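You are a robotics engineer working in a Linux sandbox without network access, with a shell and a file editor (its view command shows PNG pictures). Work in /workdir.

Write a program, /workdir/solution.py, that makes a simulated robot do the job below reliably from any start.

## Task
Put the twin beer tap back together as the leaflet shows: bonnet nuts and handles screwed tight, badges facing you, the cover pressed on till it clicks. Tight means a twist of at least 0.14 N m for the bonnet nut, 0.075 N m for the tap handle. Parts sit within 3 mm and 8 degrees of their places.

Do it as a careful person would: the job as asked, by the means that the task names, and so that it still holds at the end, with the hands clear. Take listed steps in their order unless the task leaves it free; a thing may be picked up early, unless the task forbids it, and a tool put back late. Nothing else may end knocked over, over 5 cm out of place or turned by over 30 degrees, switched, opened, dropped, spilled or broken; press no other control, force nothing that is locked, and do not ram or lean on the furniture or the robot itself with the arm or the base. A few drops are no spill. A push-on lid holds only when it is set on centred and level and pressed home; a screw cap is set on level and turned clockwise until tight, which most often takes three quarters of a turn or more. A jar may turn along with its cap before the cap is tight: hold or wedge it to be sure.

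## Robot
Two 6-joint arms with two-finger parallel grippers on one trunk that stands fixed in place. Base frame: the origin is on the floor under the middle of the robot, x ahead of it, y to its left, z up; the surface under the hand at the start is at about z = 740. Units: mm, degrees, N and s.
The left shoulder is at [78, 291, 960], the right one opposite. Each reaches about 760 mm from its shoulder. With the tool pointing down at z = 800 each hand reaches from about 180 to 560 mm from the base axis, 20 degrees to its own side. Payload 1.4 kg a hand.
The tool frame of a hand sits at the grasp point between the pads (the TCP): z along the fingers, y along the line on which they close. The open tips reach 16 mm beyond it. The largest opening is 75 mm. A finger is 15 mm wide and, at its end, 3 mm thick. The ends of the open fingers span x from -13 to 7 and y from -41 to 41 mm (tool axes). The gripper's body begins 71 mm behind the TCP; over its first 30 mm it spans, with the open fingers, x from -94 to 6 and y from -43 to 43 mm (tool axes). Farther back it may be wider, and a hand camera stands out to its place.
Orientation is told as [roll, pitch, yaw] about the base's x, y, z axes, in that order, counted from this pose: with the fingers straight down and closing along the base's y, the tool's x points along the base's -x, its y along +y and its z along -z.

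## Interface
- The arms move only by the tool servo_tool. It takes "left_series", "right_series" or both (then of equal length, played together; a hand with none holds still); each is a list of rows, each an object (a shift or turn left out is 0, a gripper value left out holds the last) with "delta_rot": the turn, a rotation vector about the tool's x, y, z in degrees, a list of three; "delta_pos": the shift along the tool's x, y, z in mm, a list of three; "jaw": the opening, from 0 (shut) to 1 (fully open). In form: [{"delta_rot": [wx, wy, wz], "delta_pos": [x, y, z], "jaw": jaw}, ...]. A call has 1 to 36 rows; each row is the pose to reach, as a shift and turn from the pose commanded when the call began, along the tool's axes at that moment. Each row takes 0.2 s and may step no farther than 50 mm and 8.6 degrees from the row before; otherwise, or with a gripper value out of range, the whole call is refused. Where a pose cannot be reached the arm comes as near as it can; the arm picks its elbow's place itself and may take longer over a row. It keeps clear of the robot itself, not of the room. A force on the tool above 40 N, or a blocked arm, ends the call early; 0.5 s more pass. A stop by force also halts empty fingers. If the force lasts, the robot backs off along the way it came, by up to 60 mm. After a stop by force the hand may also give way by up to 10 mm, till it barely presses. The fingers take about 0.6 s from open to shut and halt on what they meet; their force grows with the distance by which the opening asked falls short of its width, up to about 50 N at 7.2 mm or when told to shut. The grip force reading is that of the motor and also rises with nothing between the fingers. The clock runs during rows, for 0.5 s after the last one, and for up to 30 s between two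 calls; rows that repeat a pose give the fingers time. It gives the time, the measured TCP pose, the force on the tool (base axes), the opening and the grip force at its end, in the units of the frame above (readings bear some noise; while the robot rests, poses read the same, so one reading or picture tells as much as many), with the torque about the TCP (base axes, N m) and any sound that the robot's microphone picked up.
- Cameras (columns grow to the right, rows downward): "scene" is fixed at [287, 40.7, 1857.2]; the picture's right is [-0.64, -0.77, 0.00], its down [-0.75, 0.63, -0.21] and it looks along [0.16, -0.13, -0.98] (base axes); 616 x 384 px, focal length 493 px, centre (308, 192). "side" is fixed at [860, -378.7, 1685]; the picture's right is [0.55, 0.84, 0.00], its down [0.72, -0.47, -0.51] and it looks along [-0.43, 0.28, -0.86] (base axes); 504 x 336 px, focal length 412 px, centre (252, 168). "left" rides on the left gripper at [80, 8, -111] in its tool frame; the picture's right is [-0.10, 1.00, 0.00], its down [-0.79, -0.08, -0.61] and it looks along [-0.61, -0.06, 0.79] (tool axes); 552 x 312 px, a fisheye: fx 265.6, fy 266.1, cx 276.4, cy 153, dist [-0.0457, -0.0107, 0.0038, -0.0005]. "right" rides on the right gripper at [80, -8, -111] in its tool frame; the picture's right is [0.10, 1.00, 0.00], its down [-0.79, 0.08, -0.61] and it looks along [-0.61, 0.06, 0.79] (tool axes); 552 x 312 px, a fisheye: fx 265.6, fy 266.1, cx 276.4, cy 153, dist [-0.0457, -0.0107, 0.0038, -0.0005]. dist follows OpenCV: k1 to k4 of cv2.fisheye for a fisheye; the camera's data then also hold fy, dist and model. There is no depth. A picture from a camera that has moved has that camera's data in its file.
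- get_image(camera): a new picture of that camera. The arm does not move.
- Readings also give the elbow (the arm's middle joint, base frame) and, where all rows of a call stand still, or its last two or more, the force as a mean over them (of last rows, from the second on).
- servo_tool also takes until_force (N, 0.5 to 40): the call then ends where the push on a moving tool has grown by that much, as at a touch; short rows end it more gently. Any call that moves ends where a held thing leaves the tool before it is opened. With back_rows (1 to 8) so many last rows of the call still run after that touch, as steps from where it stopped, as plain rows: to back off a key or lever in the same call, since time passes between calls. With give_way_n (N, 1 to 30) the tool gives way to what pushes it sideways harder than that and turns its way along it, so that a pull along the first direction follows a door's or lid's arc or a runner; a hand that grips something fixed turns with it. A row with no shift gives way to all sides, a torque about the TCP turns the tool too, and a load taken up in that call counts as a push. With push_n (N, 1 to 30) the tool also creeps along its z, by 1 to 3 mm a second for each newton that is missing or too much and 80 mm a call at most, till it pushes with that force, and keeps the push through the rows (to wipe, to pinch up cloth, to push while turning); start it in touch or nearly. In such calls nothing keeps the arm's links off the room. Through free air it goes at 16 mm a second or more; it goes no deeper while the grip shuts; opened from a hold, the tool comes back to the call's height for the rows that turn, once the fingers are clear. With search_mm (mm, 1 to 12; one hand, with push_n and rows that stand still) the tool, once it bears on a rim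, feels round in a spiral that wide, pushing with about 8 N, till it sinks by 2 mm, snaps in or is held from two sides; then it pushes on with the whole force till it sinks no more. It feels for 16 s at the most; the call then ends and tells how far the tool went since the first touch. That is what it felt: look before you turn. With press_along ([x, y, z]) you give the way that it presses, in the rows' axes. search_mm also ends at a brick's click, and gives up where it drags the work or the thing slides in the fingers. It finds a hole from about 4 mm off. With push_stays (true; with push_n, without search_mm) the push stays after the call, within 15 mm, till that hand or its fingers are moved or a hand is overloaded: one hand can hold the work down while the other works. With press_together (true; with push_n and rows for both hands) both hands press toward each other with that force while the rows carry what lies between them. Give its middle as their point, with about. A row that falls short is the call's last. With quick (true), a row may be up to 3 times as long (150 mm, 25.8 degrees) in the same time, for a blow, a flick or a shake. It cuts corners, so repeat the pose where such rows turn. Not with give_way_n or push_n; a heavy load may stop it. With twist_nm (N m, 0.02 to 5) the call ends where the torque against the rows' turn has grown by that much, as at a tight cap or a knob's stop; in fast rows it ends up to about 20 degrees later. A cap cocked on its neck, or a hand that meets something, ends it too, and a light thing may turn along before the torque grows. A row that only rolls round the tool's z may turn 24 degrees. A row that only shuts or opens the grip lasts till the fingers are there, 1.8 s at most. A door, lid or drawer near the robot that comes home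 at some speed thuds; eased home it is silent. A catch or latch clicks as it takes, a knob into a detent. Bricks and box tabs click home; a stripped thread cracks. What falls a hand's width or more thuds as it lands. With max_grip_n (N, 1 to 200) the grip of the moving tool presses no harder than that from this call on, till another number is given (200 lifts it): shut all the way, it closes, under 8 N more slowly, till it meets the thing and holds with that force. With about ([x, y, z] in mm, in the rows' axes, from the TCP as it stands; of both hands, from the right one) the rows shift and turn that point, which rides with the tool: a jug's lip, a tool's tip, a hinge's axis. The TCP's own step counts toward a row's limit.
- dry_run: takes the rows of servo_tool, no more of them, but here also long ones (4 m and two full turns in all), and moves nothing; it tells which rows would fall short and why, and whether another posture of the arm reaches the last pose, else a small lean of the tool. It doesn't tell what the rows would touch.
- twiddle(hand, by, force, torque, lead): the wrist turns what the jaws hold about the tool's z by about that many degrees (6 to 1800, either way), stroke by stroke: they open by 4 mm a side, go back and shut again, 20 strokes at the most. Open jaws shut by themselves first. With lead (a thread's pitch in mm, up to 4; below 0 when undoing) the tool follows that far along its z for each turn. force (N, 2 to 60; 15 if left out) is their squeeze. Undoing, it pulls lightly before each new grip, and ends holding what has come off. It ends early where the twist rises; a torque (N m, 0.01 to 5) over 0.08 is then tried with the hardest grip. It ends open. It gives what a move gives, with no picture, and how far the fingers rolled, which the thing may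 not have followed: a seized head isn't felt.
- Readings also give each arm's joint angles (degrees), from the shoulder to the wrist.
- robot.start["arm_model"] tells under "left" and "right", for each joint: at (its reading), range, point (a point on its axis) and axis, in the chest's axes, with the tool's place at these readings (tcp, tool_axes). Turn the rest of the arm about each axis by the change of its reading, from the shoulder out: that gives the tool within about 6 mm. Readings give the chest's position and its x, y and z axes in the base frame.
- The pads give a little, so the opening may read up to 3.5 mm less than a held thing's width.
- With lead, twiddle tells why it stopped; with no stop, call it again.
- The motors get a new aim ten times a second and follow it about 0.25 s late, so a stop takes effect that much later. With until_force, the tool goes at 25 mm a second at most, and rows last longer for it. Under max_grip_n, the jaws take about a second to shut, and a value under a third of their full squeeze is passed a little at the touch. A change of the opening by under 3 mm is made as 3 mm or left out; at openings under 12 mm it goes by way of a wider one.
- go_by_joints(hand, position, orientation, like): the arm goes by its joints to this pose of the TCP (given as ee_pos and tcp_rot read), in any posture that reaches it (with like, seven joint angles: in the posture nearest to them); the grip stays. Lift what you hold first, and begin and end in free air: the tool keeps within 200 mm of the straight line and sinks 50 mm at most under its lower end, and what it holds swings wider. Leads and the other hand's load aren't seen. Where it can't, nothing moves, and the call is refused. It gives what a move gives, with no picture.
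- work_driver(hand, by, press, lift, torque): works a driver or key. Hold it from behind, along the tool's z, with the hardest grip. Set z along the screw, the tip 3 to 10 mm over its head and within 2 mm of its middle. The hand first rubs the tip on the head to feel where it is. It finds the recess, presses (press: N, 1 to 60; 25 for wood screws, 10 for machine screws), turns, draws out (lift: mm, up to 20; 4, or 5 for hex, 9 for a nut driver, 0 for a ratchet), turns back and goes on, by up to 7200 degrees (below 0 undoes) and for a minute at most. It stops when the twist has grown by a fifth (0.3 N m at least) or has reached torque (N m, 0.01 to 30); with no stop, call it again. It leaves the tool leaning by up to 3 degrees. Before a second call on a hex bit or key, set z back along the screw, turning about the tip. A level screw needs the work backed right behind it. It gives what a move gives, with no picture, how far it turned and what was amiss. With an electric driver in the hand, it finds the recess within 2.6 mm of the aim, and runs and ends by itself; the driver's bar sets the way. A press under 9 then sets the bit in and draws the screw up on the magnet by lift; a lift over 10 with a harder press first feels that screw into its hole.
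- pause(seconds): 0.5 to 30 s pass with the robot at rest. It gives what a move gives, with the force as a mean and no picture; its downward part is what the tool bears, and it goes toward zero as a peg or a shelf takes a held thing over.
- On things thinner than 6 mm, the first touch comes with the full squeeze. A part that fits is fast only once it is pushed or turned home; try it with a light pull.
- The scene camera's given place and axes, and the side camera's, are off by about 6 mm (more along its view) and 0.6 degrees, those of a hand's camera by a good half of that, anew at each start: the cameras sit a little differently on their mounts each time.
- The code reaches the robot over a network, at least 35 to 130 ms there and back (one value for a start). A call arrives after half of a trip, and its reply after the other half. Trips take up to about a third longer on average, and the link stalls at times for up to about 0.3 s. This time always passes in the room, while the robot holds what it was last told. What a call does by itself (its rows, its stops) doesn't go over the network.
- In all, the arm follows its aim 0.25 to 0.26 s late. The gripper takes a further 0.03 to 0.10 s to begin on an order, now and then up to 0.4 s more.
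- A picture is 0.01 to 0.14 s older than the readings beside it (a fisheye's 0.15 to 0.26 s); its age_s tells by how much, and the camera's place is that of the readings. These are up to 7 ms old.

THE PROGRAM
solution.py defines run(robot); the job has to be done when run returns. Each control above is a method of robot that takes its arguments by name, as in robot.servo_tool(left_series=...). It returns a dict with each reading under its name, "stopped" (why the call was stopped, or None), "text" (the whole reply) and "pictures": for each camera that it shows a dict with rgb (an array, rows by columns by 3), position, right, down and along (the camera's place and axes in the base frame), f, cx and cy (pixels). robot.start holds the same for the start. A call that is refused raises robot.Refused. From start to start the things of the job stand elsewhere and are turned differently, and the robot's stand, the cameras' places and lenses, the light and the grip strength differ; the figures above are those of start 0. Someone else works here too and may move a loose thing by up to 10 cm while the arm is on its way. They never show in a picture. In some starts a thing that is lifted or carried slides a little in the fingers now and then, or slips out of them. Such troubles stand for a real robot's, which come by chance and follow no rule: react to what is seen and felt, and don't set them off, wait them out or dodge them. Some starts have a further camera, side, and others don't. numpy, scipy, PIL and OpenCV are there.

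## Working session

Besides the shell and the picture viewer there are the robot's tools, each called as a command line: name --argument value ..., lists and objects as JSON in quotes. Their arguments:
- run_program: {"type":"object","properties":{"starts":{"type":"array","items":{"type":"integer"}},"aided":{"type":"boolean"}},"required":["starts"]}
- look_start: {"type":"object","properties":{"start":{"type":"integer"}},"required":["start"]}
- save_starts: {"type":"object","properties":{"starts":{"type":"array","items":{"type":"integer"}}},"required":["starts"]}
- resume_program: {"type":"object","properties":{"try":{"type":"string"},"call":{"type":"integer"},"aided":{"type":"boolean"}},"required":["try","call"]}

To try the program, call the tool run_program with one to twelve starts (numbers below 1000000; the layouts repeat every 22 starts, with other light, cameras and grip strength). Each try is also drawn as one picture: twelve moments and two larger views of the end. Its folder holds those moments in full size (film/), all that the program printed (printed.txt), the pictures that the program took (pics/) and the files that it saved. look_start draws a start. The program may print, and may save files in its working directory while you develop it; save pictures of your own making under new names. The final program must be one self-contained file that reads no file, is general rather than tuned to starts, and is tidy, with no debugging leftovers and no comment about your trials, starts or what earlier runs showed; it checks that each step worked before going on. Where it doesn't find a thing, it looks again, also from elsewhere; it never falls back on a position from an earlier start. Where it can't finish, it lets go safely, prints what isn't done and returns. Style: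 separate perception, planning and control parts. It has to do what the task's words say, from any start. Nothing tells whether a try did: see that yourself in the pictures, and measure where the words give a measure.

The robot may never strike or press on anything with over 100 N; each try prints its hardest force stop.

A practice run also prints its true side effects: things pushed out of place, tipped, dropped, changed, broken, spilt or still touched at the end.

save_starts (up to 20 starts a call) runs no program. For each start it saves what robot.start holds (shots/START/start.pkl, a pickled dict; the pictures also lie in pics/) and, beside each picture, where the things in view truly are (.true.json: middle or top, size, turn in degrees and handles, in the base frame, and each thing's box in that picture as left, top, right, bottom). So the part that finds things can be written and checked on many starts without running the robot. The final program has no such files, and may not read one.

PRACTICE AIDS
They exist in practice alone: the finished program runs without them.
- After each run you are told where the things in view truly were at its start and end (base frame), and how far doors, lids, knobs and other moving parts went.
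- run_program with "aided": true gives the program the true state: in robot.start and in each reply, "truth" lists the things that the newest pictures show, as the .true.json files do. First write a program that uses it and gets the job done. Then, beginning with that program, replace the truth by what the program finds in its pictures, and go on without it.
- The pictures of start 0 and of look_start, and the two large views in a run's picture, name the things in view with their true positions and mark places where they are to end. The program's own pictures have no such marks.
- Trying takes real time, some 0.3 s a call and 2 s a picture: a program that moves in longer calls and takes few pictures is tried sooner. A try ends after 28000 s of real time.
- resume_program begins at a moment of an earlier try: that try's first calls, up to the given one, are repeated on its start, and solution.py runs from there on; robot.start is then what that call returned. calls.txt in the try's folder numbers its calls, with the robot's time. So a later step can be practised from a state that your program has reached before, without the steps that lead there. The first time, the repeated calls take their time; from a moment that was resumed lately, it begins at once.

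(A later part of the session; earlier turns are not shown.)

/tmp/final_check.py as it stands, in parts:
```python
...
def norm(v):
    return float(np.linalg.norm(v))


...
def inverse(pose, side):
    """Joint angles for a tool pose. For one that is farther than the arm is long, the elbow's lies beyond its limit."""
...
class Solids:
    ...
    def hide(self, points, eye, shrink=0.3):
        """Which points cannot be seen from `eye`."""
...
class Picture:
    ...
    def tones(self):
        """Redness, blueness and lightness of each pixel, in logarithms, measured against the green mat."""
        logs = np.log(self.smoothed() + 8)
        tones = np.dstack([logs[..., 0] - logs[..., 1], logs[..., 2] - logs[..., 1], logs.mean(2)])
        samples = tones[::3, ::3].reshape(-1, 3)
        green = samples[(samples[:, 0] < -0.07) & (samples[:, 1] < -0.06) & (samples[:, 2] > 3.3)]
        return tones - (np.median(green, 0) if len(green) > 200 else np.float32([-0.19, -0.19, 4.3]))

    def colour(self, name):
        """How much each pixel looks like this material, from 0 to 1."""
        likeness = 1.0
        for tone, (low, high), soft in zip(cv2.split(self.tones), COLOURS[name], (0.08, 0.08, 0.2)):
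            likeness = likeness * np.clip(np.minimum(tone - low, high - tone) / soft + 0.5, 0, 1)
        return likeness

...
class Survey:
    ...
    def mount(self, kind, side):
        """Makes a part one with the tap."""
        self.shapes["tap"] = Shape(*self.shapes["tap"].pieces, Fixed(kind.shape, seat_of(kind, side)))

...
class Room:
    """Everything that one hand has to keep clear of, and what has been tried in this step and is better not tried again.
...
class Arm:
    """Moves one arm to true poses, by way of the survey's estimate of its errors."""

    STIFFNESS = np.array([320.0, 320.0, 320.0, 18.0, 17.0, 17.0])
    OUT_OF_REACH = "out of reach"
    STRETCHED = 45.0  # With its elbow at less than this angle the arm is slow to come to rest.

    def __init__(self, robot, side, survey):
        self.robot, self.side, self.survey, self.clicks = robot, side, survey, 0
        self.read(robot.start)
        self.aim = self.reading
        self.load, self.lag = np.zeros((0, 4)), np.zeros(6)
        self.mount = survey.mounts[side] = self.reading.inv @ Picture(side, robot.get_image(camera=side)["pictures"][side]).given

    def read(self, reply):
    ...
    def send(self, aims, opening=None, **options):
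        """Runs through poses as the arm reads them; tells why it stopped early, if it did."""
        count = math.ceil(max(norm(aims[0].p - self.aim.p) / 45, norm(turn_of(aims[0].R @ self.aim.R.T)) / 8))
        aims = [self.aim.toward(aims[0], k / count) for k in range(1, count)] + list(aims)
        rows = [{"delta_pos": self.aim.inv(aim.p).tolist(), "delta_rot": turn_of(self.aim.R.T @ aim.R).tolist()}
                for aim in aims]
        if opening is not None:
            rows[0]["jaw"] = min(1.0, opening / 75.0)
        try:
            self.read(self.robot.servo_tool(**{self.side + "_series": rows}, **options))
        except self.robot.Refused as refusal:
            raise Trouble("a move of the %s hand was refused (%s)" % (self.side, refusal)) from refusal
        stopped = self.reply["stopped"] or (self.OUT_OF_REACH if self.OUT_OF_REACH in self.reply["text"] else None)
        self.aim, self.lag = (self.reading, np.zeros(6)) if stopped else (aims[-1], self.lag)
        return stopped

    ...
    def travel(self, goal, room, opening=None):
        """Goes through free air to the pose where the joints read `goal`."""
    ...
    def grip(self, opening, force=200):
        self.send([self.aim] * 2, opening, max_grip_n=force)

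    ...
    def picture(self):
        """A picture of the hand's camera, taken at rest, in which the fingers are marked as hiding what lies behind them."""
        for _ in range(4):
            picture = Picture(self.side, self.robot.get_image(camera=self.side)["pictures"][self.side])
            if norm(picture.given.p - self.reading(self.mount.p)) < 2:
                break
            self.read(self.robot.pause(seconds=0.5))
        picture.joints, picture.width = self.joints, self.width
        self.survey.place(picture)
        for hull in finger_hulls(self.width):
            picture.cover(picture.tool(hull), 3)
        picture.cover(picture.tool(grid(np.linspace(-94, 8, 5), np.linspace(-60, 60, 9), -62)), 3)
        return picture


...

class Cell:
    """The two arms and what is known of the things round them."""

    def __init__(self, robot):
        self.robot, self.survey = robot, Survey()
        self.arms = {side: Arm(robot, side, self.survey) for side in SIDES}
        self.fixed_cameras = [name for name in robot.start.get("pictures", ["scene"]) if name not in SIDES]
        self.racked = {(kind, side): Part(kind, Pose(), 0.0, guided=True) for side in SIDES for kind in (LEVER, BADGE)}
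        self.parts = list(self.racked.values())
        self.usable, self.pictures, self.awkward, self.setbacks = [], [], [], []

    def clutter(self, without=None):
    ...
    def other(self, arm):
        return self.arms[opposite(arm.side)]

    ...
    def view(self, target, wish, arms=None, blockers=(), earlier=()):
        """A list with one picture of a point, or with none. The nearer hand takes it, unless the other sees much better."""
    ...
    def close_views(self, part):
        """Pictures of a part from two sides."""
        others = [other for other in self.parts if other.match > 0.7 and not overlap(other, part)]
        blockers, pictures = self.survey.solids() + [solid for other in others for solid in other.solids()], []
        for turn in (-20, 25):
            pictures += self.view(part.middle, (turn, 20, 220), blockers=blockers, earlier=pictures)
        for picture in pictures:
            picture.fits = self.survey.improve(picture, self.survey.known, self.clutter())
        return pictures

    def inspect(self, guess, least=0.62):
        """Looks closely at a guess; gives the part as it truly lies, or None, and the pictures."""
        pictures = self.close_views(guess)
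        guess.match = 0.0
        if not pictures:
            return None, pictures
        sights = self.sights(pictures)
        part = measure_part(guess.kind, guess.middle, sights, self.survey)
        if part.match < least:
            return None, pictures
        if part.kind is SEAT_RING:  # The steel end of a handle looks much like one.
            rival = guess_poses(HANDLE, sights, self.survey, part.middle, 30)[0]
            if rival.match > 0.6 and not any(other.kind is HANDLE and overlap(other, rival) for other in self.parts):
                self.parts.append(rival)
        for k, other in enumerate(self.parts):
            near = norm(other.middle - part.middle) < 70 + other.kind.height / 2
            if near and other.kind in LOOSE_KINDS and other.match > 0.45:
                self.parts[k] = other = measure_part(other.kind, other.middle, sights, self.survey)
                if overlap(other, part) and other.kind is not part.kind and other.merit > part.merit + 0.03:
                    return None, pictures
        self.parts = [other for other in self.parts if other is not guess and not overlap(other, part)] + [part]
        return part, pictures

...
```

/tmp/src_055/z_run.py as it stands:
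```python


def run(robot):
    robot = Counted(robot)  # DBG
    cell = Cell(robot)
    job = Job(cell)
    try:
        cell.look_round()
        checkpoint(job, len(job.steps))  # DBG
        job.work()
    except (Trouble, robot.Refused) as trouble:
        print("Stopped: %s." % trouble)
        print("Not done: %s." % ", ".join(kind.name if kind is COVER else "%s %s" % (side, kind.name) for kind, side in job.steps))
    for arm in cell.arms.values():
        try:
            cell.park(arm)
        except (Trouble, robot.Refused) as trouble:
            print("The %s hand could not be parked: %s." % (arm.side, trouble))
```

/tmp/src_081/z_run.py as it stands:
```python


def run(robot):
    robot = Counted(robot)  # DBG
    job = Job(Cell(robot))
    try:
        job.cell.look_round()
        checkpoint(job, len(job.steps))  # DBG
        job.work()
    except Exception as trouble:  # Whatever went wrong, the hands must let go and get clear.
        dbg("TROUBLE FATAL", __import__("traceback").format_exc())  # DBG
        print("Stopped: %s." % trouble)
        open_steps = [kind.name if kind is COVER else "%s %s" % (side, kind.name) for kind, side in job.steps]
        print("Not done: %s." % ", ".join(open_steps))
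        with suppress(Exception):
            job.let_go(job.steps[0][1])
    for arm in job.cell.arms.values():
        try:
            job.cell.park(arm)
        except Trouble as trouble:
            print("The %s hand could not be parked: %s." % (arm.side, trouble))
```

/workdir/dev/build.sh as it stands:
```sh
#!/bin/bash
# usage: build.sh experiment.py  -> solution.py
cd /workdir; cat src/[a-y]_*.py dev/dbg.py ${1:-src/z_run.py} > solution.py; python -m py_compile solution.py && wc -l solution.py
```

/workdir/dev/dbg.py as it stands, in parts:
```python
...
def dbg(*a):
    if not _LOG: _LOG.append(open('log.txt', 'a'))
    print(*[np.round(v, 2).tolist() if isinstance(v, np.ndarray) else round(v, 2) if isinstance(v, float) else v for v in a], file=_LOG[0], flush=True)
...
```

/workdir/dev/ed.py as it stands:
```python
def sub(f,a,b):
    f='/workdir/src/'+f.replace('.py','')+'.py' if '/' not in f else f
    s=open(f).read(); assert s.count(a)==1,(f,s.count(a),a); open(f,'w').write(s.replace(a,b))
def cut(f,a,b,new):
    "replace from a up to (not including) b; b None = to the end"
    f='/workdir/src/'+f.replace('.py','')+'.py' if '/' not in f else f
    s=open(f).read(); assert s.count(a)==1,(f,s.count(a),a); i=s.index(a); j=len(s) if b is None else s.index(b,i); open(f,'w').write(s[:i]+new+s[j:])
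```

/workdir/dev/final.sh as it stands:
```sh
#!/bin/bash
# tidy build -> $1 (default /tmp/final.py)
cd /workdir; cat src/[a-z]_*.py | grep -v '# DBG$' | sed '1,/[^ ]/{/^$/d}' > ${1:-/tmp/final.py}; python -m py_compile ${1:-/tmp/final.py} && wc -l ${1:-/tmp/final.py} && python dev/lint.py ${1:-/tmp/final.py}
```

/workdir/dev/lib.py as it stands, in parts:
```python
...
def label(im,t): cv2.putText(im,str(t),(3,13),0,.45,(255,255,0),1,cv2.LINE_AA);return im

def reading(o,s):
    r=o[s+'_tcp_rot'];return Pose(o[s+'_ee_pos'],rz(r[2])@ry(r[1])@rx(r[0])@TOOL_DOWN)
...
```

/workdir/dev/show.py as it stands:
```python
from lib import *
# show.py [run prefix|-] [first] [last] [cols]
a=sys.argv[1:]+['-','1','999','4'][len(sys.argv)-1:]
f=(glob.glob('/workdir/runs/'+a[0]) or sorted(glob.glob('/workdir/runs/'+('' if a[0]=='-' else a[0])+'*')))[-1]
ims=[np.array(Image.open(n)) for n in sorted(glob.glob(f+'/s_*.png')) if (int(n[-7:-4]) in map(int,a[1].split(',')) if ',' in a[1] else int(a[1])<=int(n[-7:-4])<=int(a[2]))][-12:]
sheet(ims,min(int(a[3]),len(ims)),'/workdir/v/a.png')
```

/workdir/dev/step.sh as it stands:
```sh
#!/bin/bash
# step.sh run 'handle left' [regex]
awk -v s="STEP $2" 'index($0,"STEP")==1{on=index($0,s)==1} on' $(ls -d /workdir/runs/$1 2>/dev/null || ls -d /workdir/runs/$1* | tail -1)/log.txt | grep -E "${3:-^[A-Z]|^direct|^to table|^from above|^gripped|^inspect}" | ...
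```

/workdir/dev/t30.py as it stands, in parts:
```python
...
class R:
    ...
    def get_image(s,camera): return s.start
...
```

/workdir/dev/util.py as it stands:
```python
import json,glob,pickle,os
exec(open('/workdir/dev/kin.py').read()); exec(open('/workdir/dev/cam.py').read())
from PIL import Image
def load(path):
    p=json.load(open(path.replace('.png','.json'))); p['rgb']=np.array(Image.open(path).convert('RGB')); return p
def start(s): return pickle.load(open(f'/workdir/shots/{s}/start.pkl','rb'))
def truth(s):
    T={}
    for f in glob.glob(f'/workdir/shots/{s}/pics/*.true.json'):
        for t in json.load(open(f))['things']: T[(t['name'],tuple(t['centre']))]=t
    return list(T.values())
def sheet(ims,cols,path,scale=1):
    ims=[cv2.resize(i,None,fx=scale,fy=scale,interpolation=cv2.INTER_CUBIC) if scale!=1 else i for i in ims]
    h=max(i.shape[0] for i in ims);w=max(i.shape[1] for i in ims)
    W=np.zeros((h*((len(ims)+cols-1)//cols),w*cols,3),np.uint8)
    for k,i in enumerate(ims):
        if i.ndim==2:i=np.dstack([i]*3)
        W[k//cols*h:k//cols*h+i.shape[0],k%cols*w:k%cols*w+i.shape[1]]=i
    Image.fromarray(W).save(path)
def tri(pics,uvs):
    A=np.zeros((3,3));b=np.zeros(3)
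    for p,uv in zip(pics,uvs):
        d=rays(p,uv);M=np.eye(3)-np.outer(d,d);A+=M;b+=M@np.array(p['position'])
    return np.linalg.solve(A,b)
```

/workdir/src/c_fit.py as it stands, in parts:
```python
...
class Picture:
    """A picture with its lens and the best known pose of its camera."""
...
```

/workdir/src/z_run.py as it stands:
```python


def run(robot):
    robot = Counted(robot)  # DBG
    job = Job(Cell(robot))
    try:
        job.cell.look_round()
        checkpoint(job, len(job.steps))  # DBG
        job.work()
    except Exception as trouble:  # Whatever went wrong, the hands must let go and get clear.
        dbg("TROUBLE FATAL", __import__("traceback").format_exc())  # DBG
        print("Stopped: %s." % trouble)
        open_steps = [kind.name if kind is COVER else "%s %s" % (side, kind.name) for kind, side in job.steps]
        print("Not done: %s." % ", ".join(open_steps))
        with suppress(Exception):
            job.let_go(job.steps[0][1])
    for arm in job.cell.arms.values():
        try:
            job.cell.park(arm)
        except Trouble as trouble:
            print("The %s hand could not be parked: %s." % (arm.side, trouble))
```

run_program --starts '[139]' --aided true

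```text
start 139: the program ran to its end; ended at 19 s after 24 calls; force stops 0; side effects: none; picture: runs/101_start139/film.png
truly, at the start (base frame, mm): seat ring middle [303.0, 132.0, 746.0], turned 115.0 degrees; ball lever middle [523.0, 123.0, 788.0], turned -96.0 degrees; friction ring middle [716.0, 6.0, 744.0], turned 164.0 degrees; beer badge middle [514.0, 49.0, 783.0], turned -96.0 degrees; seat ring middle [325.0, -523.0, 746.0], turned -125.0 degrees; ball lever middle [537.0, -425.0, 788.0], turned -90.0 degrees; friction ring middle [618.0, -358.0, 744.0], turned 148.0 degrees; water badge middle [537.0, -350.0, 783.0], turned -90.0 degrees; bonnet nut middle [509.0, 185.0, 767.0], turned -128.0 degrees; tap handle middle [629.0, 82.0, 751.0], turned 76.0 degrees; bonnet nut middle [681.0, -534.0, 757.0], turned -133.0 degrees; tap handle middle [371.0, -435.0, 751.0], turned 30.0 degrees; manifold cover middle [454.0, -194.0, 747.0], turned 18.0 degrees; parts board middle [497.0, -425.0, 759.0], turned -90.0 degrees; parts board middle [483.0, 128.0, 759.0], turned -96.0 degrees
truly, at the end (base frame, mm): seat ring middle [303.0, 132.0, 746.0], turned 115.0 degrees; ball lever middle [523.0, 123.0, 788.0], turned -96.0 degrees; friction ring middle [716.0, 6.0, 744.0], turned 164.0 degrees; beer badge middle [514.0, 49.0, 783.0], turned -96.0 degrees; seat ring middle [325.0, -523.0, 746.0], turned -125.0 degrees; ball lever middle [537.0, -425.0, 788.0], turned -90.0 degrees; friction ring middle [618.0, -358.0, 744.0], turned 148.0 degrees; water badge middle [537.0, -350.0, 783.0], turned -90.0 degrees; bonnet nut middle [509.0, 185.0, 767.0], turned -128.0 degrees; tap handle middle [629.0, 82.0, 751.0], turned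 76.0 degrees; bonnet nut middle [681.0, -534.0, 757.0], turned -133.0 degrees; tap handle middle [371.0, -435.0, 751.0], turned 30.0 degrees; manifold cover middle [454.0, -194.0, 747.0], turned 18.0 degrees; parts board middle [497.0, -425.0, 759.0], turned -90.0 degrees; leaflet middle [799.0, -257.0, 873.0], turned -102.0 degrees; parts board middle [483.0, 128.0, 759.0], turned -96.0 degrees
[-9.9 30.1 99.4 30.9 89.8 -0.3] [-9.9, 30.1, 0.0, 99.5, 30.8, 89.8, -0.2] 3.9 time: 3.9
left_ee_pos: [282.0, 429.1, 1000.1]
left_tcp_rot: [0.4, 0.1, 0.3]
left_ft_force: [-0.2, -0
[ 360.  -360.2  914.5] 0.205
[472.9, -371.9, 837.2] [-9.9, 30.2, 0.0, 99.4, 30.8, 89.8, -0.2] 5.0
[ 360.3 -360.4  914.2] 0.226
[473.0, -371.9, 837.2] [-9.9, 30.2, 0.0, 99.4, 30.8, 89.8, -0.2] 6.2
[ 360.4 -360.4  914.2] 0.213
[473.1, -371.9, 837.2] [-9.9, 30.2, 0.0, 99.4, 30.8, 89.8, -0.2] 7.3
[-21.2  72.4  26.2  48.3  88.3   1.6] [-21.2, 72.4, 0.0, 26.3, 48.3, 88.3, 1.6] 10.9 time: 10.9
left_ee_pos: [282.0, 429.1, 1000.1]
left_tcp_rot: [0.4, 0.1, 0.2]
left_ft_force: [0.7, 0.
[ 515.2 -478.8  885.6] 0.203
[638.3, -517.5, 839.1] [-21.2, 72.4, 0.0, 25.9, 48.3, 88.3, 1.6] 12.0
[ 516.  -479.2  886.8] 0.224
[638.3, -517.5, 839.1] [-21.2, 72.4, 0.0, 25.9, 48.3, 88.3, 1.6] 13.1
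[ 516.  -479.2  886.8] 0.222
[638.3, -517.5, 839.1] [-21.2, 72.4, 0.0, 25.9, 48.4, 88.3, 1.6] 14.3
[-28.6  56.6  47.8  48.5  73.6 -25.7] [-28.5, 56.7, 0.0, 47.5, 48.7, 73.7, -25.7] 16.0 time: 16.0
left_ee_pos: [282.0, 429.1, 1000.1]
left_tcp_rot: [0.4, 0.1, 0.2]
left_ft_force: [0.9, -0
[ 446.  -558.5  925.8] 0.217
[574.6, -547.7, 875.1] [-28.5, 56.5, 0.0, 47.6, 47.7, 73.7, -25.7] 17.1
[ 448.  -559.4  925.4] 0.215
[573.9, -547.0, 873.5] [-28.5, 56.5, 0.0, 47.9, 47.7, 73.7, -25.7] 18.2
[ 447.3 -559.2  924.3] 0.212
[573.9, -547.0, 873.6] [-28.5, 56.5, 0.0, 47.9, 47.7, 73.7, -25.7] 19.4
```

```bash
cd /workdir/dev; rm -f ../v/a.png; ls ../runs/101_start139/pics | grep png | sort -n | tr '\n' ' '; ./py - <<'E'
from lib import *
A=sorted(glob.glob('/workdir/runs/101_start139/pics/*right.png'),key=lambda x:int(os.path.basename(x).split('_')[0]))
f=A[-3:]+['/workdir/runs/100_start139/pics/513_right.png']
ims=[label(np.array(Image.open(x).convert('RGB'))[::-1,::-1].copy(),os.path.basename(x)) for x in f]
sheet(ims,2,'/workdir/v/a.png')
E
```

```text
000_left.png 000_right.png 000_scene.png 000_side.png 001_left.png 002_right.png 005_right.png 008_right.png 010_right.png 014_right.png 016_right.png 018_right.png 022_right.png 024_right.png 026_right.png 
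```

View /workdir/v/a.png

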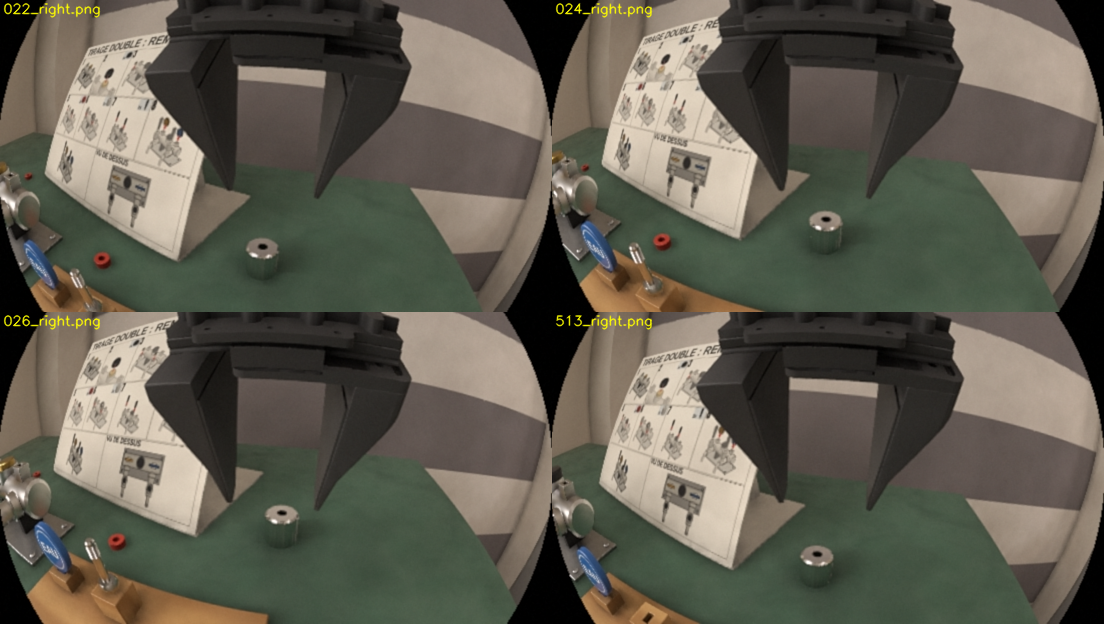

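```bash
cd /workdir; cat > dev/x20.py <<'E'

def flow(a, b):
    ga, gb = (cv2.cvtColor(x, cv2.COLOR_RGB2GRAY)[:150, 90:460] for x in (a, b))
    pts = cv2.goodFeaturesToTrack(ga, 60, 0.02, 8)
    new, ok, _ = cv2.calcOpticalFlowPyrLK(ga, gb, pts, None, winSize=(21, 21), maxLevel=3)
    d = (new - pts)[ok[:, 0] > 0, 0]
    return np.percentile(np.linalg.norm(d, axis=1), 75)

def run(robot):
    cell = Cell(robot); arm = cell.arms['right']; room = Room([])
    arm.grip(45)
    A, B = [-21.19, 72.03, 27.27, 47.94, 88.3, 1.8], [-28.59, 56.27, 47.65, 47.61, 73.42, -26.15]
    H = [-10, 30, 100, 30, 90, 0]
    for goal, n in ((H, 2), (A, 3), (B, 7), (H, 2), (B, 3), (A, 3), ([-21, 56, 48, 47, 88, 0], 4), (A, 0), ([-21, 45, 70, 35, 88, 0], 3), ([-21, 65, 38, 45, 88, 0], 3), (B, 3)):
        arm.travel(np.array(goal, float), room)
        out, last = [], None
        for k in range(n):
            p = robot.get_image(camera='right')['pictures']['right']['rgb']
            if last is not None: out.append(round(float(flow(last, p)), 1))
            last = p
            if k < n - 1: r = robot.pause(seconds=0.5)
        print(goal, out, arm.reply['right_joint angles'], r['right_joint angles'])
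E
dev/build.sh dev/x20.py
```

```text
3118 solution.py
```

run_program --starts '[139]' --aided true

```text
start 139: the program ran to its end; ended at 52 s after 70 calls; force stops 0; side effects: none; picture: runs/102_start139/film.png
truly, at the start (base frame, mm): seat ring middle [303.0, 132.0, 746.0], turned 115.0 degrees; ball lever middle [523.0, 123.0, 788.0], turned -96.0 degrees; friction ring middle [716.0, 6.0, 744.0], turned 164.0 degrees; beer badge middle [514.0, 49.0, 783.0], turned -96.0 degrees; seat ring middle [325.0, -523.0, 746.0], turned -125.0 degrees; ball lever middle [537.0, -425.0, 788.0], turned -90.0 degrees; friction ring middle [618.0, -358.0, 744.0], turned 148.0 degrees; water badge middle [537.0, -350.0, 783.0], turned -90.0 degrees; bonnet nut middle [509.0, 185.0, 767.0], turned -128.0 degrees; tap handle middle [629.0, 82.0, 751.0], turned 76.0 degrees; bonnet nut middle [681.0, -534.0, 757.0], turned -133.0 degrees; tap handle middle [371.0, -435.0, 751.0], turned 30.0 degrees; manifold cover middle [454.0, -194.0, 747.0], turned 18.0 degrees; parts board middle [497.0, -425.0, 759.0], turned -90.0 degrees; parts board middle [483.0, 128.0, 759.0], turned -96.0 degrees
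truly, at the end (base frame, mm): seat ring middle [303.0, 132.0, 746.0], turned 115.0 degrees; ball lever middle [523.0, 123.0, 788.0], turned -96.0 degrees; friction ring middle [716.0, 6.0, 744.0], turned 164.0 degrees; beer badge middle [514.0, 49.0, 783.0], turned -96.0 degrees; seat ring middle [325.0, -523.0, 746.0], turned -125.0 degrees; ball lever middle [537.0, -425.0, 788.0], turned -90.0 degrees; friction ring middle [618.0, -358.0, 744.0], turned 148.0 degrees; water badge middle [537.0, -350.0, 783.0], turned -90.0 degrees; bonnet nut middle [509.0, 185.0, 767.0], turned -128.0 degrees; tap handle middle [629.0, 82.0, 751.0], turned 76.0 degrees; bonnet nut middle [681.0, -534.0, 757.0], turned -133.0 degrees; tap handle middle [371.0, -435.0, 751.0], turned 30.0 degrees; manifold cover middle [454.0, -194.0, 747.0], turned 18.0 degrees; parts board middle [497.0, -425.0, 759.0], turned -90.0 degrees; leaflet middle [799.0, -257.0, 873.0], turned -102.0 degrees; parts board middle [483.0, 128.0, 759.0], turned -96.0 degrees
[-10, 30, 100, 30, 90, 0] [1.0] [-9.8, 30.0, 0.0, 99.7, 30.4, 89.9, -0.1] [-9.8, 30.0, 0.0, 99.7, 30.5, 89.9, -0.1]
[-21.19, 72.03, 27.27, 47.94, 88.3, 1.8] [28.1, 0.5] [-21.1, 72.2, 0.0, 27.8, 48.5, 88.6, 1.6] [-21.1, 72.2, 0.0, 27.5, 48.5, 88.6, 1.6]
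[-28.59, 56.27, 47.65, 47.61, 73.42, -26.15] [37.5, 0.9, 0.3, 0.1, 0.1, 0.2] [-28.6, 56.7, 0.0, 46.4, 48.2, 73.2, -25.6] [-28.6, 56.6, 0.0, 46.8, 47.8, 73.2, -25.6]
[-10, 30, 100, 30, 90, 0] [0.8] [-10.1, 29.6, 0.0, 100.3, 29.0, 89.6, -0.3] [-10.1, 29.7, 0.0, 100.4, 29.0, 89.6, -0.3]
[-28.59, 56.27, 47.65, 47.61, 73.42, -26.15] [1.2, 0.4] [-28.7, 55.8, 0.0, 47.7, 46.2, 73.4, -25.5] [-28.7, 55.8, 0.0, 47.7, 46.2, 73.2, -25.6]
[-21.19, 72.03, 27.27, 47.94, 88.3, 1.8] [0.3, 0.7] [-21.2, 70.0, 0.0, 31.2, 45.5, 87.5, 1.4] [-21.2, 70.0, 0.0, 31.2, 45.5, 87.5, 1.4]
[-21, 56, 48, 47, 88, 0] [19.3, 0.2, 0.4] [-21.0, 55.7, 0.0, 48.4, 47.1, 87.5, -0.1] [-21.0, 55.7, 0.0, 48.6, 47.1, 87.4, -0.1]
[-21.19, 72.03, 27.27, 47.94, 88.3, 1.8] [] [-21.2, 70.1, 0.0, 30.9, 45.9, 87.5, 1.4] [-21.0, 55.7, 0.0, 48.6, 47.1, 87.4, -0.1]
[-21, 45, 70, 35, 88, 0] [52.2, 0.2] [-21.1, 44.9, 0.0, 70.1, 35.6, 87.3, 0.0] [-21.1, 44.9, 0.0, 70.4, 35.6, 87.3, 0.0]
[-21, 65, 38, 45, 88, 0] [0.7, 0.4] [-21.0, 64.4, 0.0, 39.8, 44.5, 87.4, -0.1] [-21.0, 64.3, 0.0, 39.7, 44.5, 87.4, -0.1]
[-28.59, 56.27, 47.65, 47.61, 73.42, -26.15] [0.2, 0.3] [-28.5, 56.5, 0.0, 47.6, 48.0, 73.5, -26.2] [-28.5, 56.5, 0.0, 47.6, 48.0, 73.5, -26.2]
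```

```bash
cd /workdir/dev; sed -n 25,60p ../src/c_fit.py; ./py - <<'E'
from lib import *
for run in ('101_start139','102_start139'):
    A=sorted(glob.glob('/workdir/runs/%s/pics/*right.png'%run),key=lambda x:int(os.path.basename(x).split('_')[0]))
    P=[Picture('right',load(f)) for f in A]
    out=[]
    for a,b in zip(P,P[1:]):
        if norm(a.given.p-b.given.p)<5:
            d=cv2.GaussianBlur(a.rgb.astype(np.float32).mean(2)-b.rgb.astype(np.float32).mean(2),(0,0),2)
            out.append((round(float(np.abs(d).mean()),2),round(float(np.percentile(np.abs(d),97)),1)))
    print(out)
E
./step.sh 100_start139 'friction ring left' 'SLID|slide|TRY|PART|rep|foot' 170 | head -40
```

```text
    def __init__(self, name, data):
        self.rgb = np.asarray(data["rgb"])[..., :3]
        self.data = {k: v for k, v in data.items() if k != "rgb"}  # DBG
        self.focal = np.array([data["f"], data.get("fy", data["f"])], float)
        self.middle = np.array([data["cx"], data["cy"]], float)
        self.dist = list(data["dist"]) if data.get("model") == "fisheye" else None
        left, _, right = np.linalg.svd(np.array([data["right"], data["down"], data["along"]], float).T)
        self.camera = Pose(data["position"], left @ right)
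        self.given, self.name = self.camera, name
        self.joints = self.tool = self.width = self.fits = None
        self.free = np.zeros(self.rgb.shape[:2], np.float32)
        self.free[2:-2, 2:-2] = 1
        if self.dist:
            v, u = np.mgrid[:self.rgb.shape[0], :self.rgb.shape[1]]
            self.free[np.hypot(u - self.middle[0], v - self.middle[1]) > self.focal[0]] = 0
        self.inside = self.free.copy()
        red, green, blue = cv2.split(self.smoothed())
        light = (red + green + blue) / 3
        level = cv2.GaussianBlur(light, (0, 0), 4)[..., None] + 20
        layers = np.dstack([0.7 * light, 1.6 * (red - green), 1.2 * (blue - green)])
        self.slope_u = cv2.Sobel(layers, cv2.CV_32F, 1, 0) / (8 * level)
        self.slope_v = cv2.Sobel(layers, cv2.CV_32F, 0, 1) / (8 * level)

    def smoothed(self):
        return cv2.GaussianBlur(self.rgb.astype(np.float32), (0, 0), 0.7)

    @cached_property
    def tones(self):
        """Redness, blueness and lightness of each pixel, in logarithms, measured against the green mat."""
        logs = np.log(self.smoothed() + 8)
        tones = np.dstack([logs[..., 0] - logs[..., 1], logs[..., 2] - logs[..., 1], logs.mean(2)])
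        samples = tones[::3, ::3].reshape(-1, 3)
        green = samples[(samples[:, 0] < -0.07) & (samples[:, 1] < -0.06) & (samples[:, 2] > 3.3)]
        return tones - (np.median(green, 0) if len(green) > 200 else np.float32([-0.19, -0.19, 4.3]))

[(0.7, 1.5), (12.52, 25.0), (12.51, 24.2), (13.65, 80.0), (2.73, 5.6), (13.8, 67.0), (10.2, 62.7)]
[(0.7, 1.5), (12.53, 24.3), (18.0, 80.9), (4.13, 8.7), (21.04, 79.3), (1.05, 4.5), (4.25, 8.8), (0.32, 0.9), (1.73, 3.7), (3.54, 7.4), (3.68, 8.7), (1.1, 6.6), (5.08, 10.5), (4.43, 8.9), (10.29, 20.4), (11.04, 63.7), (2.2, 4.6), (6.32, 12.7), (21.21, 102.3), (1.63, 3.5), (12.08, 24.1), (5.26, 10.8), (2.41, 5.0), (5.04, 10.5)]
slide? 0.0 0.76 0.76 [-2.32,-0.04,-2.18,0.11,1.28,-0.16]
slide? 0.03 0.76 0.76 [-3.08,0.04,-0.85,0.04,1.65,-0.16]
SLID [-2.32,-0.04,-2.18,0.11,1.28,-0.16]
slide? 0.0 0.73 0.73 [0.32,0.05,-0.07,-0.13,1.19,0.18]
slide? 0.03 0.73 0.77 [3.39,0.05,-0.24,0.84,17.0,1.68]
TRY edge friction ring 0 0
slide? 0.0 0.74 0.74 [0.31,0.02,-0.05,-0.07,1.22,0.09]
slide? 0.03 0.74 0.73 [0.42,0.02,-0.22,-0.03,1.56,0.04]
slide? 0.0 0.66 0.67 [0.61,0.05,-0.28,-0.07,2.97,0.1]
slide? 0.03 0.66 0.67 [0.78,0.04,-0.49,-0.05,3.79,0.1]
TRY edge friction ring 0 0
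slide? 0.0 0.71 0.72 [0.51,0.08,-0.26,-0.18,2.65,0.37]
slide? 0.03 0.71 0.72 [0.65,0.07,-0.41,-0.1,3.3,0.44]
slide? 0.0 0.69 0.7 [0.5,0.07,-0.17,-0.18,2.42,0.33]
slide? 0.03 0.69 0.69 [0.57,0.06,-0.21,-0.11,3.11,0.39]
slide? 0.0 0.72 0.73 [0.51,0.07,-0.23,-0.16,2.61,0.32]
slide? 0.03 0.72 0.72 [0.6,0.06,-0.29,-0.09,3.25,0.33]
slide? 0.0 0.65 0.66 [0.62,0.09,-0.23,-0.17,2.95,0.26]
slide? 0.03 0.65 0.66 [0.69,0.09,-0.23,-0.12,3.55,0.24]
TRY edge friction ring -1.2 0
slide? 0.0 0.71 0.72 [0.51,0.09,-0.19,-0.2,2.58,0.34]
slide? 0.03 0.71 0.71 [0.58,0.1,-0.24,-0.14,3.2,0.45]
slide? 0.0 0.66 0.68 [0.65,0.07,-0.27,-0.13,3.16,0.25]
slide? 0.03 0.66 0.67 [0.8,0.06,-0.44,-0.08,3.91,0.24]
TRY edge friction ring 1.2 0
slide? 0.0 0.69 0.69 [0.57,0.06,-0.23,-0.13,2.89,0.26]
slide? 0.03 0.69 0.69 [0.62,0.06,-0.23,-0.08,3.6,0.28]
slide? 0.0 0.69 0.7 [0.54,0.07,-0.21,-0.14,2.63,0.21]
slide? 0.03 0.69 0.7 [0.62,0.06,-0.27,-0.09,3.25,0.24]
slide? 0.0 0.68 0.68 [0.62,0.04,-0.26,-0.06,3.04,0.11]
slide? 0.03 0.68 0.68 [0.73,0.03,-0.38,-0.03,3.85,0.1]
TRY edge friction ring 0 1
slide? 0.0 0.69 0.71 [0.63,0.06,-0.22,-0.12,2.97,0.2]
slide? 0.03 0.69 0.7 [0.73,0.05,-0.32,-0.07,3.7,0.34]
slide? 0.0 0.67 0.68 [0.67,0.04,-0.34,-0.07,3.41,0.13]
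slide? 0.03 0.67 0.69 [0.83,0.02,-0.46,-0.02,4.28,0.09]
TRY edge friction ring 0 -1
slide? 0.0 0.7 0.71 [0.6,0.06,-0.27,-0.1,3.1,0.11]
slide? 0.03 0.7 0.7 [0.7,0.05,-0.37,-0.06,3.87,0.21]
slide? 0.0 0.67 0.69 [0.68,0.06,-0.33,-0.1,3.45,0.11]
```

```bash
cd /workdir/dev; ./py - <<'E'
from lib import *
for run in ('101_start139','102_start139'):
    A=sorted(glob.glob('/workdir/runs/%s/pics/*right.png'%run),key=lambda x:int(os.path.basename(x).split('_')[0]))
    P=[Picture('right',load(f)) for f in A]
    out=[]
    for a,b in zip(P,P[1:]):
        if norm(a.given.p-b.given.p)<5:
            d=cv2.GaussianBlur(a.tones[...,2]-b.tones[...,2],(0,0),1.5)[a.inside>0]
            out.append(round(float(np.ptp(np.percentile(d,[2,98]))),2))
    print(out)
E
./step.sh 100_start139 'friction ring left' '^(?!.*(slide|improve|send))' 170 | head -5;  sed -n 471,830p ../runs/100_start139/log.txt | grep -v -E "slide|improve|send" | cut -c1-150 | head -75
```

```text
[0.02, 0.08, 0.04, 1.25, 0.03, 1.14, 1.03]
[0.02, 0.05, 1.2, 0.04, 1.28, 0.07, 0.03, 0.03, 0.03, 0.03, 0.11, 0.12, 0.03, 0.02, 0.03, 1.05, 0.02, 0.03, 1.35, 0.03, 0.04, 0.04, 0.03, 0.03]
stock [('badg', 515, 44, 783, 1.0), ('badg', 535, -353, 783, 1.0), ('hand', 367, -438, 750, 0.83), ('hand', 629, 75, 750, 0.83), ('bonn', 510, 180, 76
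measure friction ring [(0, -149, 0.9, 0.85), (1, -95, 0.9, 0.85), (90, 38, 0.73, 0.56)]
inspect friction ring [640.7, 8.8, 744.22] 0.14 0.88
measure handle [(87, 166, 0.86, 0.74), (88, 166, 0.86, 0.74)]
measure seat ring [(46, -14, 0.61, 0.53), (91, 64, 0.52, 0.46), (0, 158, 0.38, 0.42)]
measure bonnet nut [(82, -4, 0.55, 0.35), (87, -7, 0.46, 0.32), (91, 164, 0.26, 0.33), (1, 1, 0.15, 0.29)]
Route fric fit 1.71 ('right', 40, 40) [58.0, 173.0, 4.0] 0
T 44 fricti - fit 0.85 off [130.2, 102.0, -114.1] tilt 0 F [-9, -6, 1]
T 45 fricti - fit 0.82 off [130.3, 102.4, -113.9] tilt 0 F [2, 2, -1]
gripped 19.0 20.6
SLID [-2.32, -0.04, -2.18, 0.11, 1.28, -0.16]
T 46 fricti H fit 0.76 off [128.3, 101.3, -73.3] tilt 1 F [-1, 0, -2]
T 47 fricti H fit 0.73 off [2.7, 1.9, 53.4] tilt 0 F [5, 1, 0]
TRY edge friction ring 0 0
T 48 fricti H fit 0.74 off [0.3, 0.5, 42.3] tilt 1 F [0, 1, 2]
T 49 fricti H fit 0.66 off [8.9, 3.5, 39.9] tilt 3 F [1, 1, 5]
TRY edge friction ring 0 0
T 50 fricti H fit 0.71 off [1.2, 0.2, 39.8] tilt 0 F [2, 2, 1]
T 51 fricti H fit 0.69 off [1.6, 0.5, 39.5] tilt 0 F [4, 1, 0]
T 52 fricti H fit 0.72 off [0.8, 0.3, 40.0] tilt 0 F [4, 2, 1]
T 53 fricti H fit 0.65 off [6.3, 2.9, 40.1] tilt 2 F [-3, -1, 2]
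TRY edge friction ring -1.2 0
T 54 fricti H fit 0.71 off [-1.0, -0.7, 40.5] tilt 0 F [2, 1, 0]
T 55 fricti H fit 0.66 off [5.4, 2.5, 40.0] tilt 2 F [2, 0, 4]
TRY edge friction ring 1.2 0
T 56 fricti H fit 0.69 off [1.9, 0.4, 42.6] tilt 0 F [-2, 0, 1]
T 57 fricti H fit 0.69 off [1.2, 0.1, 41.2] tilt 0 F [0, 0, 2]
T 58 fricti H fit 0.68 off [7.8, 5.0, 39.8] tilt 3 F [1, 0, 4]
TRY edge friction ring 0 1
T 59 fricti H fit 0.69 off [0.3, 0.4, 39.7] tilt 0 F [-6, -3, -2]
T 60 fricti H fit 0.67 off [6.9, 4.3, 39.7] tilt 3 F [3, 2, 4]
TRY edge friction ring 0 -1
T 61 fricti H fit 0.70 off [0.9, -0.6, 41.6] tilt 0 F [2, 1, 1]
T 62 fricti H fit 0.67 off [8.4, 2.2, 39.9] tilt 2 F [-2, -1, 3]
TRY edge friction ring -2.4 0
T 63 fricti H fit 0.71 off [0.3, -1.3, 39.6] tilt 0 F [4, 2, 0]
T 64 fricti H fit 0.72 off [-2.3, -1.2, 40.0] tilt 0 F [4, 1, 0]
T 65 fricti H fit 0.67 off [3.6, 2.9, 39.8] tilt 2 F [1, 1, 4]
TRY edge friction ring 2.4 0
T 66 fricti H fit 0.70 off [2.1, 1.5, 41.5] tilt 0 F [-4, -2, 0]
T 67 fricti H fit 0.68 off [8.8, 3.6, 39.8] tilt 2 F [-3, -1, 2]
TRY edge friction ring -1.2 -1
T 68 fricti H fit 0.71 off [0.5, -0.8, 39.4] tilt 0 F [4, 3, 1]
T 69 fricti H fit 0.70 off [-0.3, -1.7, 39.6] tilt 0 F [4, 2, -1]
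T 70 fricti H fit 0.69 off [6.1, 0.8, 40.0] tilt 2 F [-4, -1, 2]
TRY edge friction ring 1.2 1
T 71 fricti H fit 0.70 off [1.4, -0.7, 42.2] tilt 0 F [-3, -2, 1]
T 72 fricti H fit 0.70 off [0.6, 1.4, 41.3] tilt 0 F [-4, -2, 0]
T 73 fricti H fit 0.68 off [6.6, 6.4, 39.7] tilt 2 F [2, 1, 4]
TRY edge friction ring -1.2 1
T 74 fricti H fit 0.72 off [-0.9, 0.4, 39.6] tilt 0 F [4, 1, 0]
T 75 fricti H fit 0.67 off [5.2, 3.6, 39.9] tilt 2 F [2, 1, 4]
TRY edge friction ring 1.2 -1
T 76 fricti H fit 0.71 off [1.5, -0.3, 42.4] tilt 0 F [4, 2, 0]
T 77 fricti H fit 0.66 off [8.8, 3.6, 39.7] tilt 2 F [-3, 0, 3]
TRY edge friction ring -3.6 0
T 78 fricti H fit 0.71 off [-1.7, -1.7, 39.3] tilt 0 F [5, 2, 1]
T 79 fricti H fit 0.70 off [-2.8, -2.1, 39.9] tilt 0 F [4, 2, 0]
T 80 fricti H fit 0.76 off [-4.2, -2.1, 32.4] tilt 0 F [-2, 0, 0]
TRY lower friction ring 2.0 1 [0.0, 0.0, 0.0]
T 81 fricti H fit 0.71 off [-0.1, -0.1, 3.5] tilt 0 F [-4, -2, 2]
T 82 fricti - fit 0.76 off [-2.0, -1.2, 1.5] tilt 3 F [1, 0, -3]
CHECKPOINT 7 call 333 real 513 cpu 98 rss 457
STEP friction ring right
measure friction ring [(0, 171, 0.92, 0.85), (2, 156, 0.93, 0.86), (89, -146, 0.83, 0.61)]
inspect friction ring [616.74, -362.59, 744.25] 0.35 0.89grep: warning: ? at start of expression
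```

```bash
cd /workdir/dev; rm -f ../v/a.png; ./py show.py 100_start139 45,46,48,49,50,64,79,80 0 4
```

```text
(no output)
```

View /workdir/v/a.png

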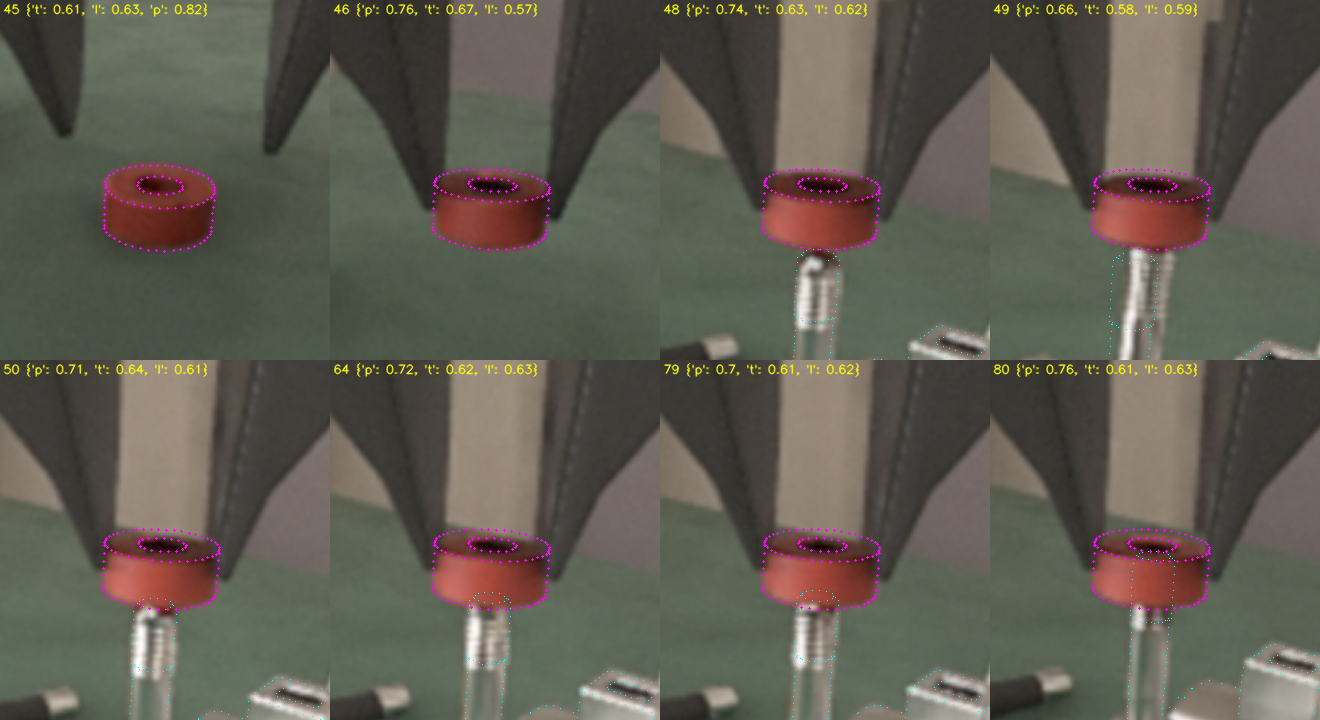

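```bash
cd /workdir; cat > /tmp/e.py <<'E'
from ed import *
sub('c_fit','''    def colour(self, name):''','''    def differs_from(self, other):
        """Whether the view has shifted between two pictures of one camera, whatever their brightness."""
        change = cv2.GaussianBlur(self.tones[..., 2] - other.tones[..., 2], (0, 0), 1.5)[self.inside > 0]
        return np.ptp(np.percentile(change, [2, 98])) > 0.2

    def colour(self, name):''')
sub('p_arm','''    STRETCHED = 45.0  # With its elbow at less than this angle the arm is slow to come to rest.
''','''    STRETCHED = 45.0  # With its elbow at less than this angle the arm is slow to come to rest, which its readings hide.
''')
sub('p_arm','''        self.robot, self.side, self.survey, self.clicks = robot, side, survey, 0
''','''        self.robot, self.side, self.survey, self.clicks, self.restless = robot, side, survey, 0, False
''')
sub('p_arm','''            rows[0]["jaw"] = min(1.0, opening / 75.0)
''','''            rows[0]["jaw"] = min(1.0, opening / 75.0)
        self.restless |= min(self.joints[2], inverse(aims[-1], self.side)[2]) < self.STRETCHED
''')
sub('p_arm','''        for _ in range(4):
            picture = Picture(self.side, self.robot.get_image(camera=self.side)["pictures"][self.side])
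            if norm(picture.given.p - self.reading(self.mount.p)) < 2:
                break
            dbg("CREEP", norm(picture.given.p - self.reading(self.mount.p)))  # DBG
''','''        picture = None
        for _ in range(6):
            earlier, picture = picture, Picture(self.side, self.robot.get_image(camera=self.side)["pictures"][self.side])
            self.restless = self.restless and (earlier is None or picture.differs_from(earlier))
            if not self.restless and norm(picture.given.p - self.reading(self.mount.p)) < 2:
                break
            earlier and dbg("CREEP", self.restless, norm(picture.given.p - self.reading(self.mount.p)))  # DBG
''')
sub('q_cell','''        self.usable, self.pictures, self.awkward, self.setbacks = [], [], [], []
''','''        self.usable, self.pictures, self.awkward, self.doubtful, self.setbacks = [], [], [], [], []
''')
sub('q_cell','''        """Pictures of a part from two sides."""
''','''        """Pictures of a part from two sides, and from other ones if a look at that place has shown nothing before."""
        again = sum(norm(part.middle - place) < 25 for place in self.doubtful)
''')
sub('q_cell','''        for turn in (-20, 25):
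            pictures += self.view(part.middle, (turn, 20, 220), blockers=blockers, earlier=pictures)
''','''        for turn in (-20, 25):
            wish = np.add((turn, 20, 220), VIEW_CHANGES[again % len(VIEW_CHANGES)])
            pictures += self.view(part.middle, wish, blockers=blockers, earlier=pictures)
''')
sub('q_cell','''        if part.match < least:
            return None, pictures
''','''        if part.match < least:
            self.doubtful.append(guess.middle)
            return None, pictures
''')
sub('q_cell','''class Cell:
''','''VIEW_CHANGES = [(0, 0, 0), (30, -15, 25), (-30, -5, 0), (10, 15, 35)]


class Cell:
''')
E
dev/py /tmp/e.py; grep -n "def inverse" -A22 src/a_geometry.py; dev/final.sh /tmp/final_check.py; dev/build.sh
```

```text
164:def inverse(pose, side):
165-    """Joint angles for a tool pose. For one that is farther than the arm is long, the elbow's lies beyond its limit."""
166-    s = sign_of(side)
167-    w = pose.p - HAND * pose.R[:, 2] - CRANK * pose.R[:, 0] - shoulder(side)
168-    yaw = heading(w)
169-    M = rz(-yaw) @ pose.R
170-    pitch = math.atan2(M[0, 2], M[2, 2]) % (2 * math.pi)
171-    c, n = math.cos(pitch), math.sin(pitch)
172-    roll = math.atan2(n * M[2, 1] - c * M[0, 1], c * M[0, 0] - n * M[2, 0])
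173-    out, up = math.hypot(w[0], w[1]) - 20.0 - WRIST * n, w[2] - WRIST * c
174-    cos_elbow = (out * out + up * up - UPPER_ARM ** 2 - FOREARM ** 2) / (2 * UPPER_ARM * FOREARM)
175-    elbow = math.acos(max(cos_elbow, -1.0)) if cos_elbow < 1 else 1 - cos_elbow
176-    lift = math.atan2(out, up) - math.atan2(FOREARM * math.sin(elbow), UPPER_ARM + FOREARM * math.cos(elbow))
177-    sideways = math.asin(max(-1.0, min(1.0, M[1, 2])))
178-    q = np.degrees([0.0, lift, elbow, pitch - lift - elbow, s * sideways, -s * roll])
179-    return q + [-s * yaw, 0, FOREARM_BEND, -FOREARM_BEND, 90, 0]
180-
181-
182-def jacobian(q, side, point):
183-    """How a point that rides with the tool moves (mm) and how the tool turns (degrees) for each joint's degree."""
184-    pose = forward(q, side)
185-    nudged = [forward(q + 0.01 * axis, side) for axis in np.eye(6)]
186-    return np.array([np.r_[n(point) - pose(point), turn_of(n.R @ pose.R.T)] for n in nudged]).T / 0.01
3018 /tmp/final_check.py
unused globals []
unused attributes []
unknown attributes ['Refused', 'as_rotvec', 'equations', 'from_matrix', 'get_image', 'pause', 'servo_tool', 'start']
unused local edges ['_eye']
long lines []
3131 solution.py
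```

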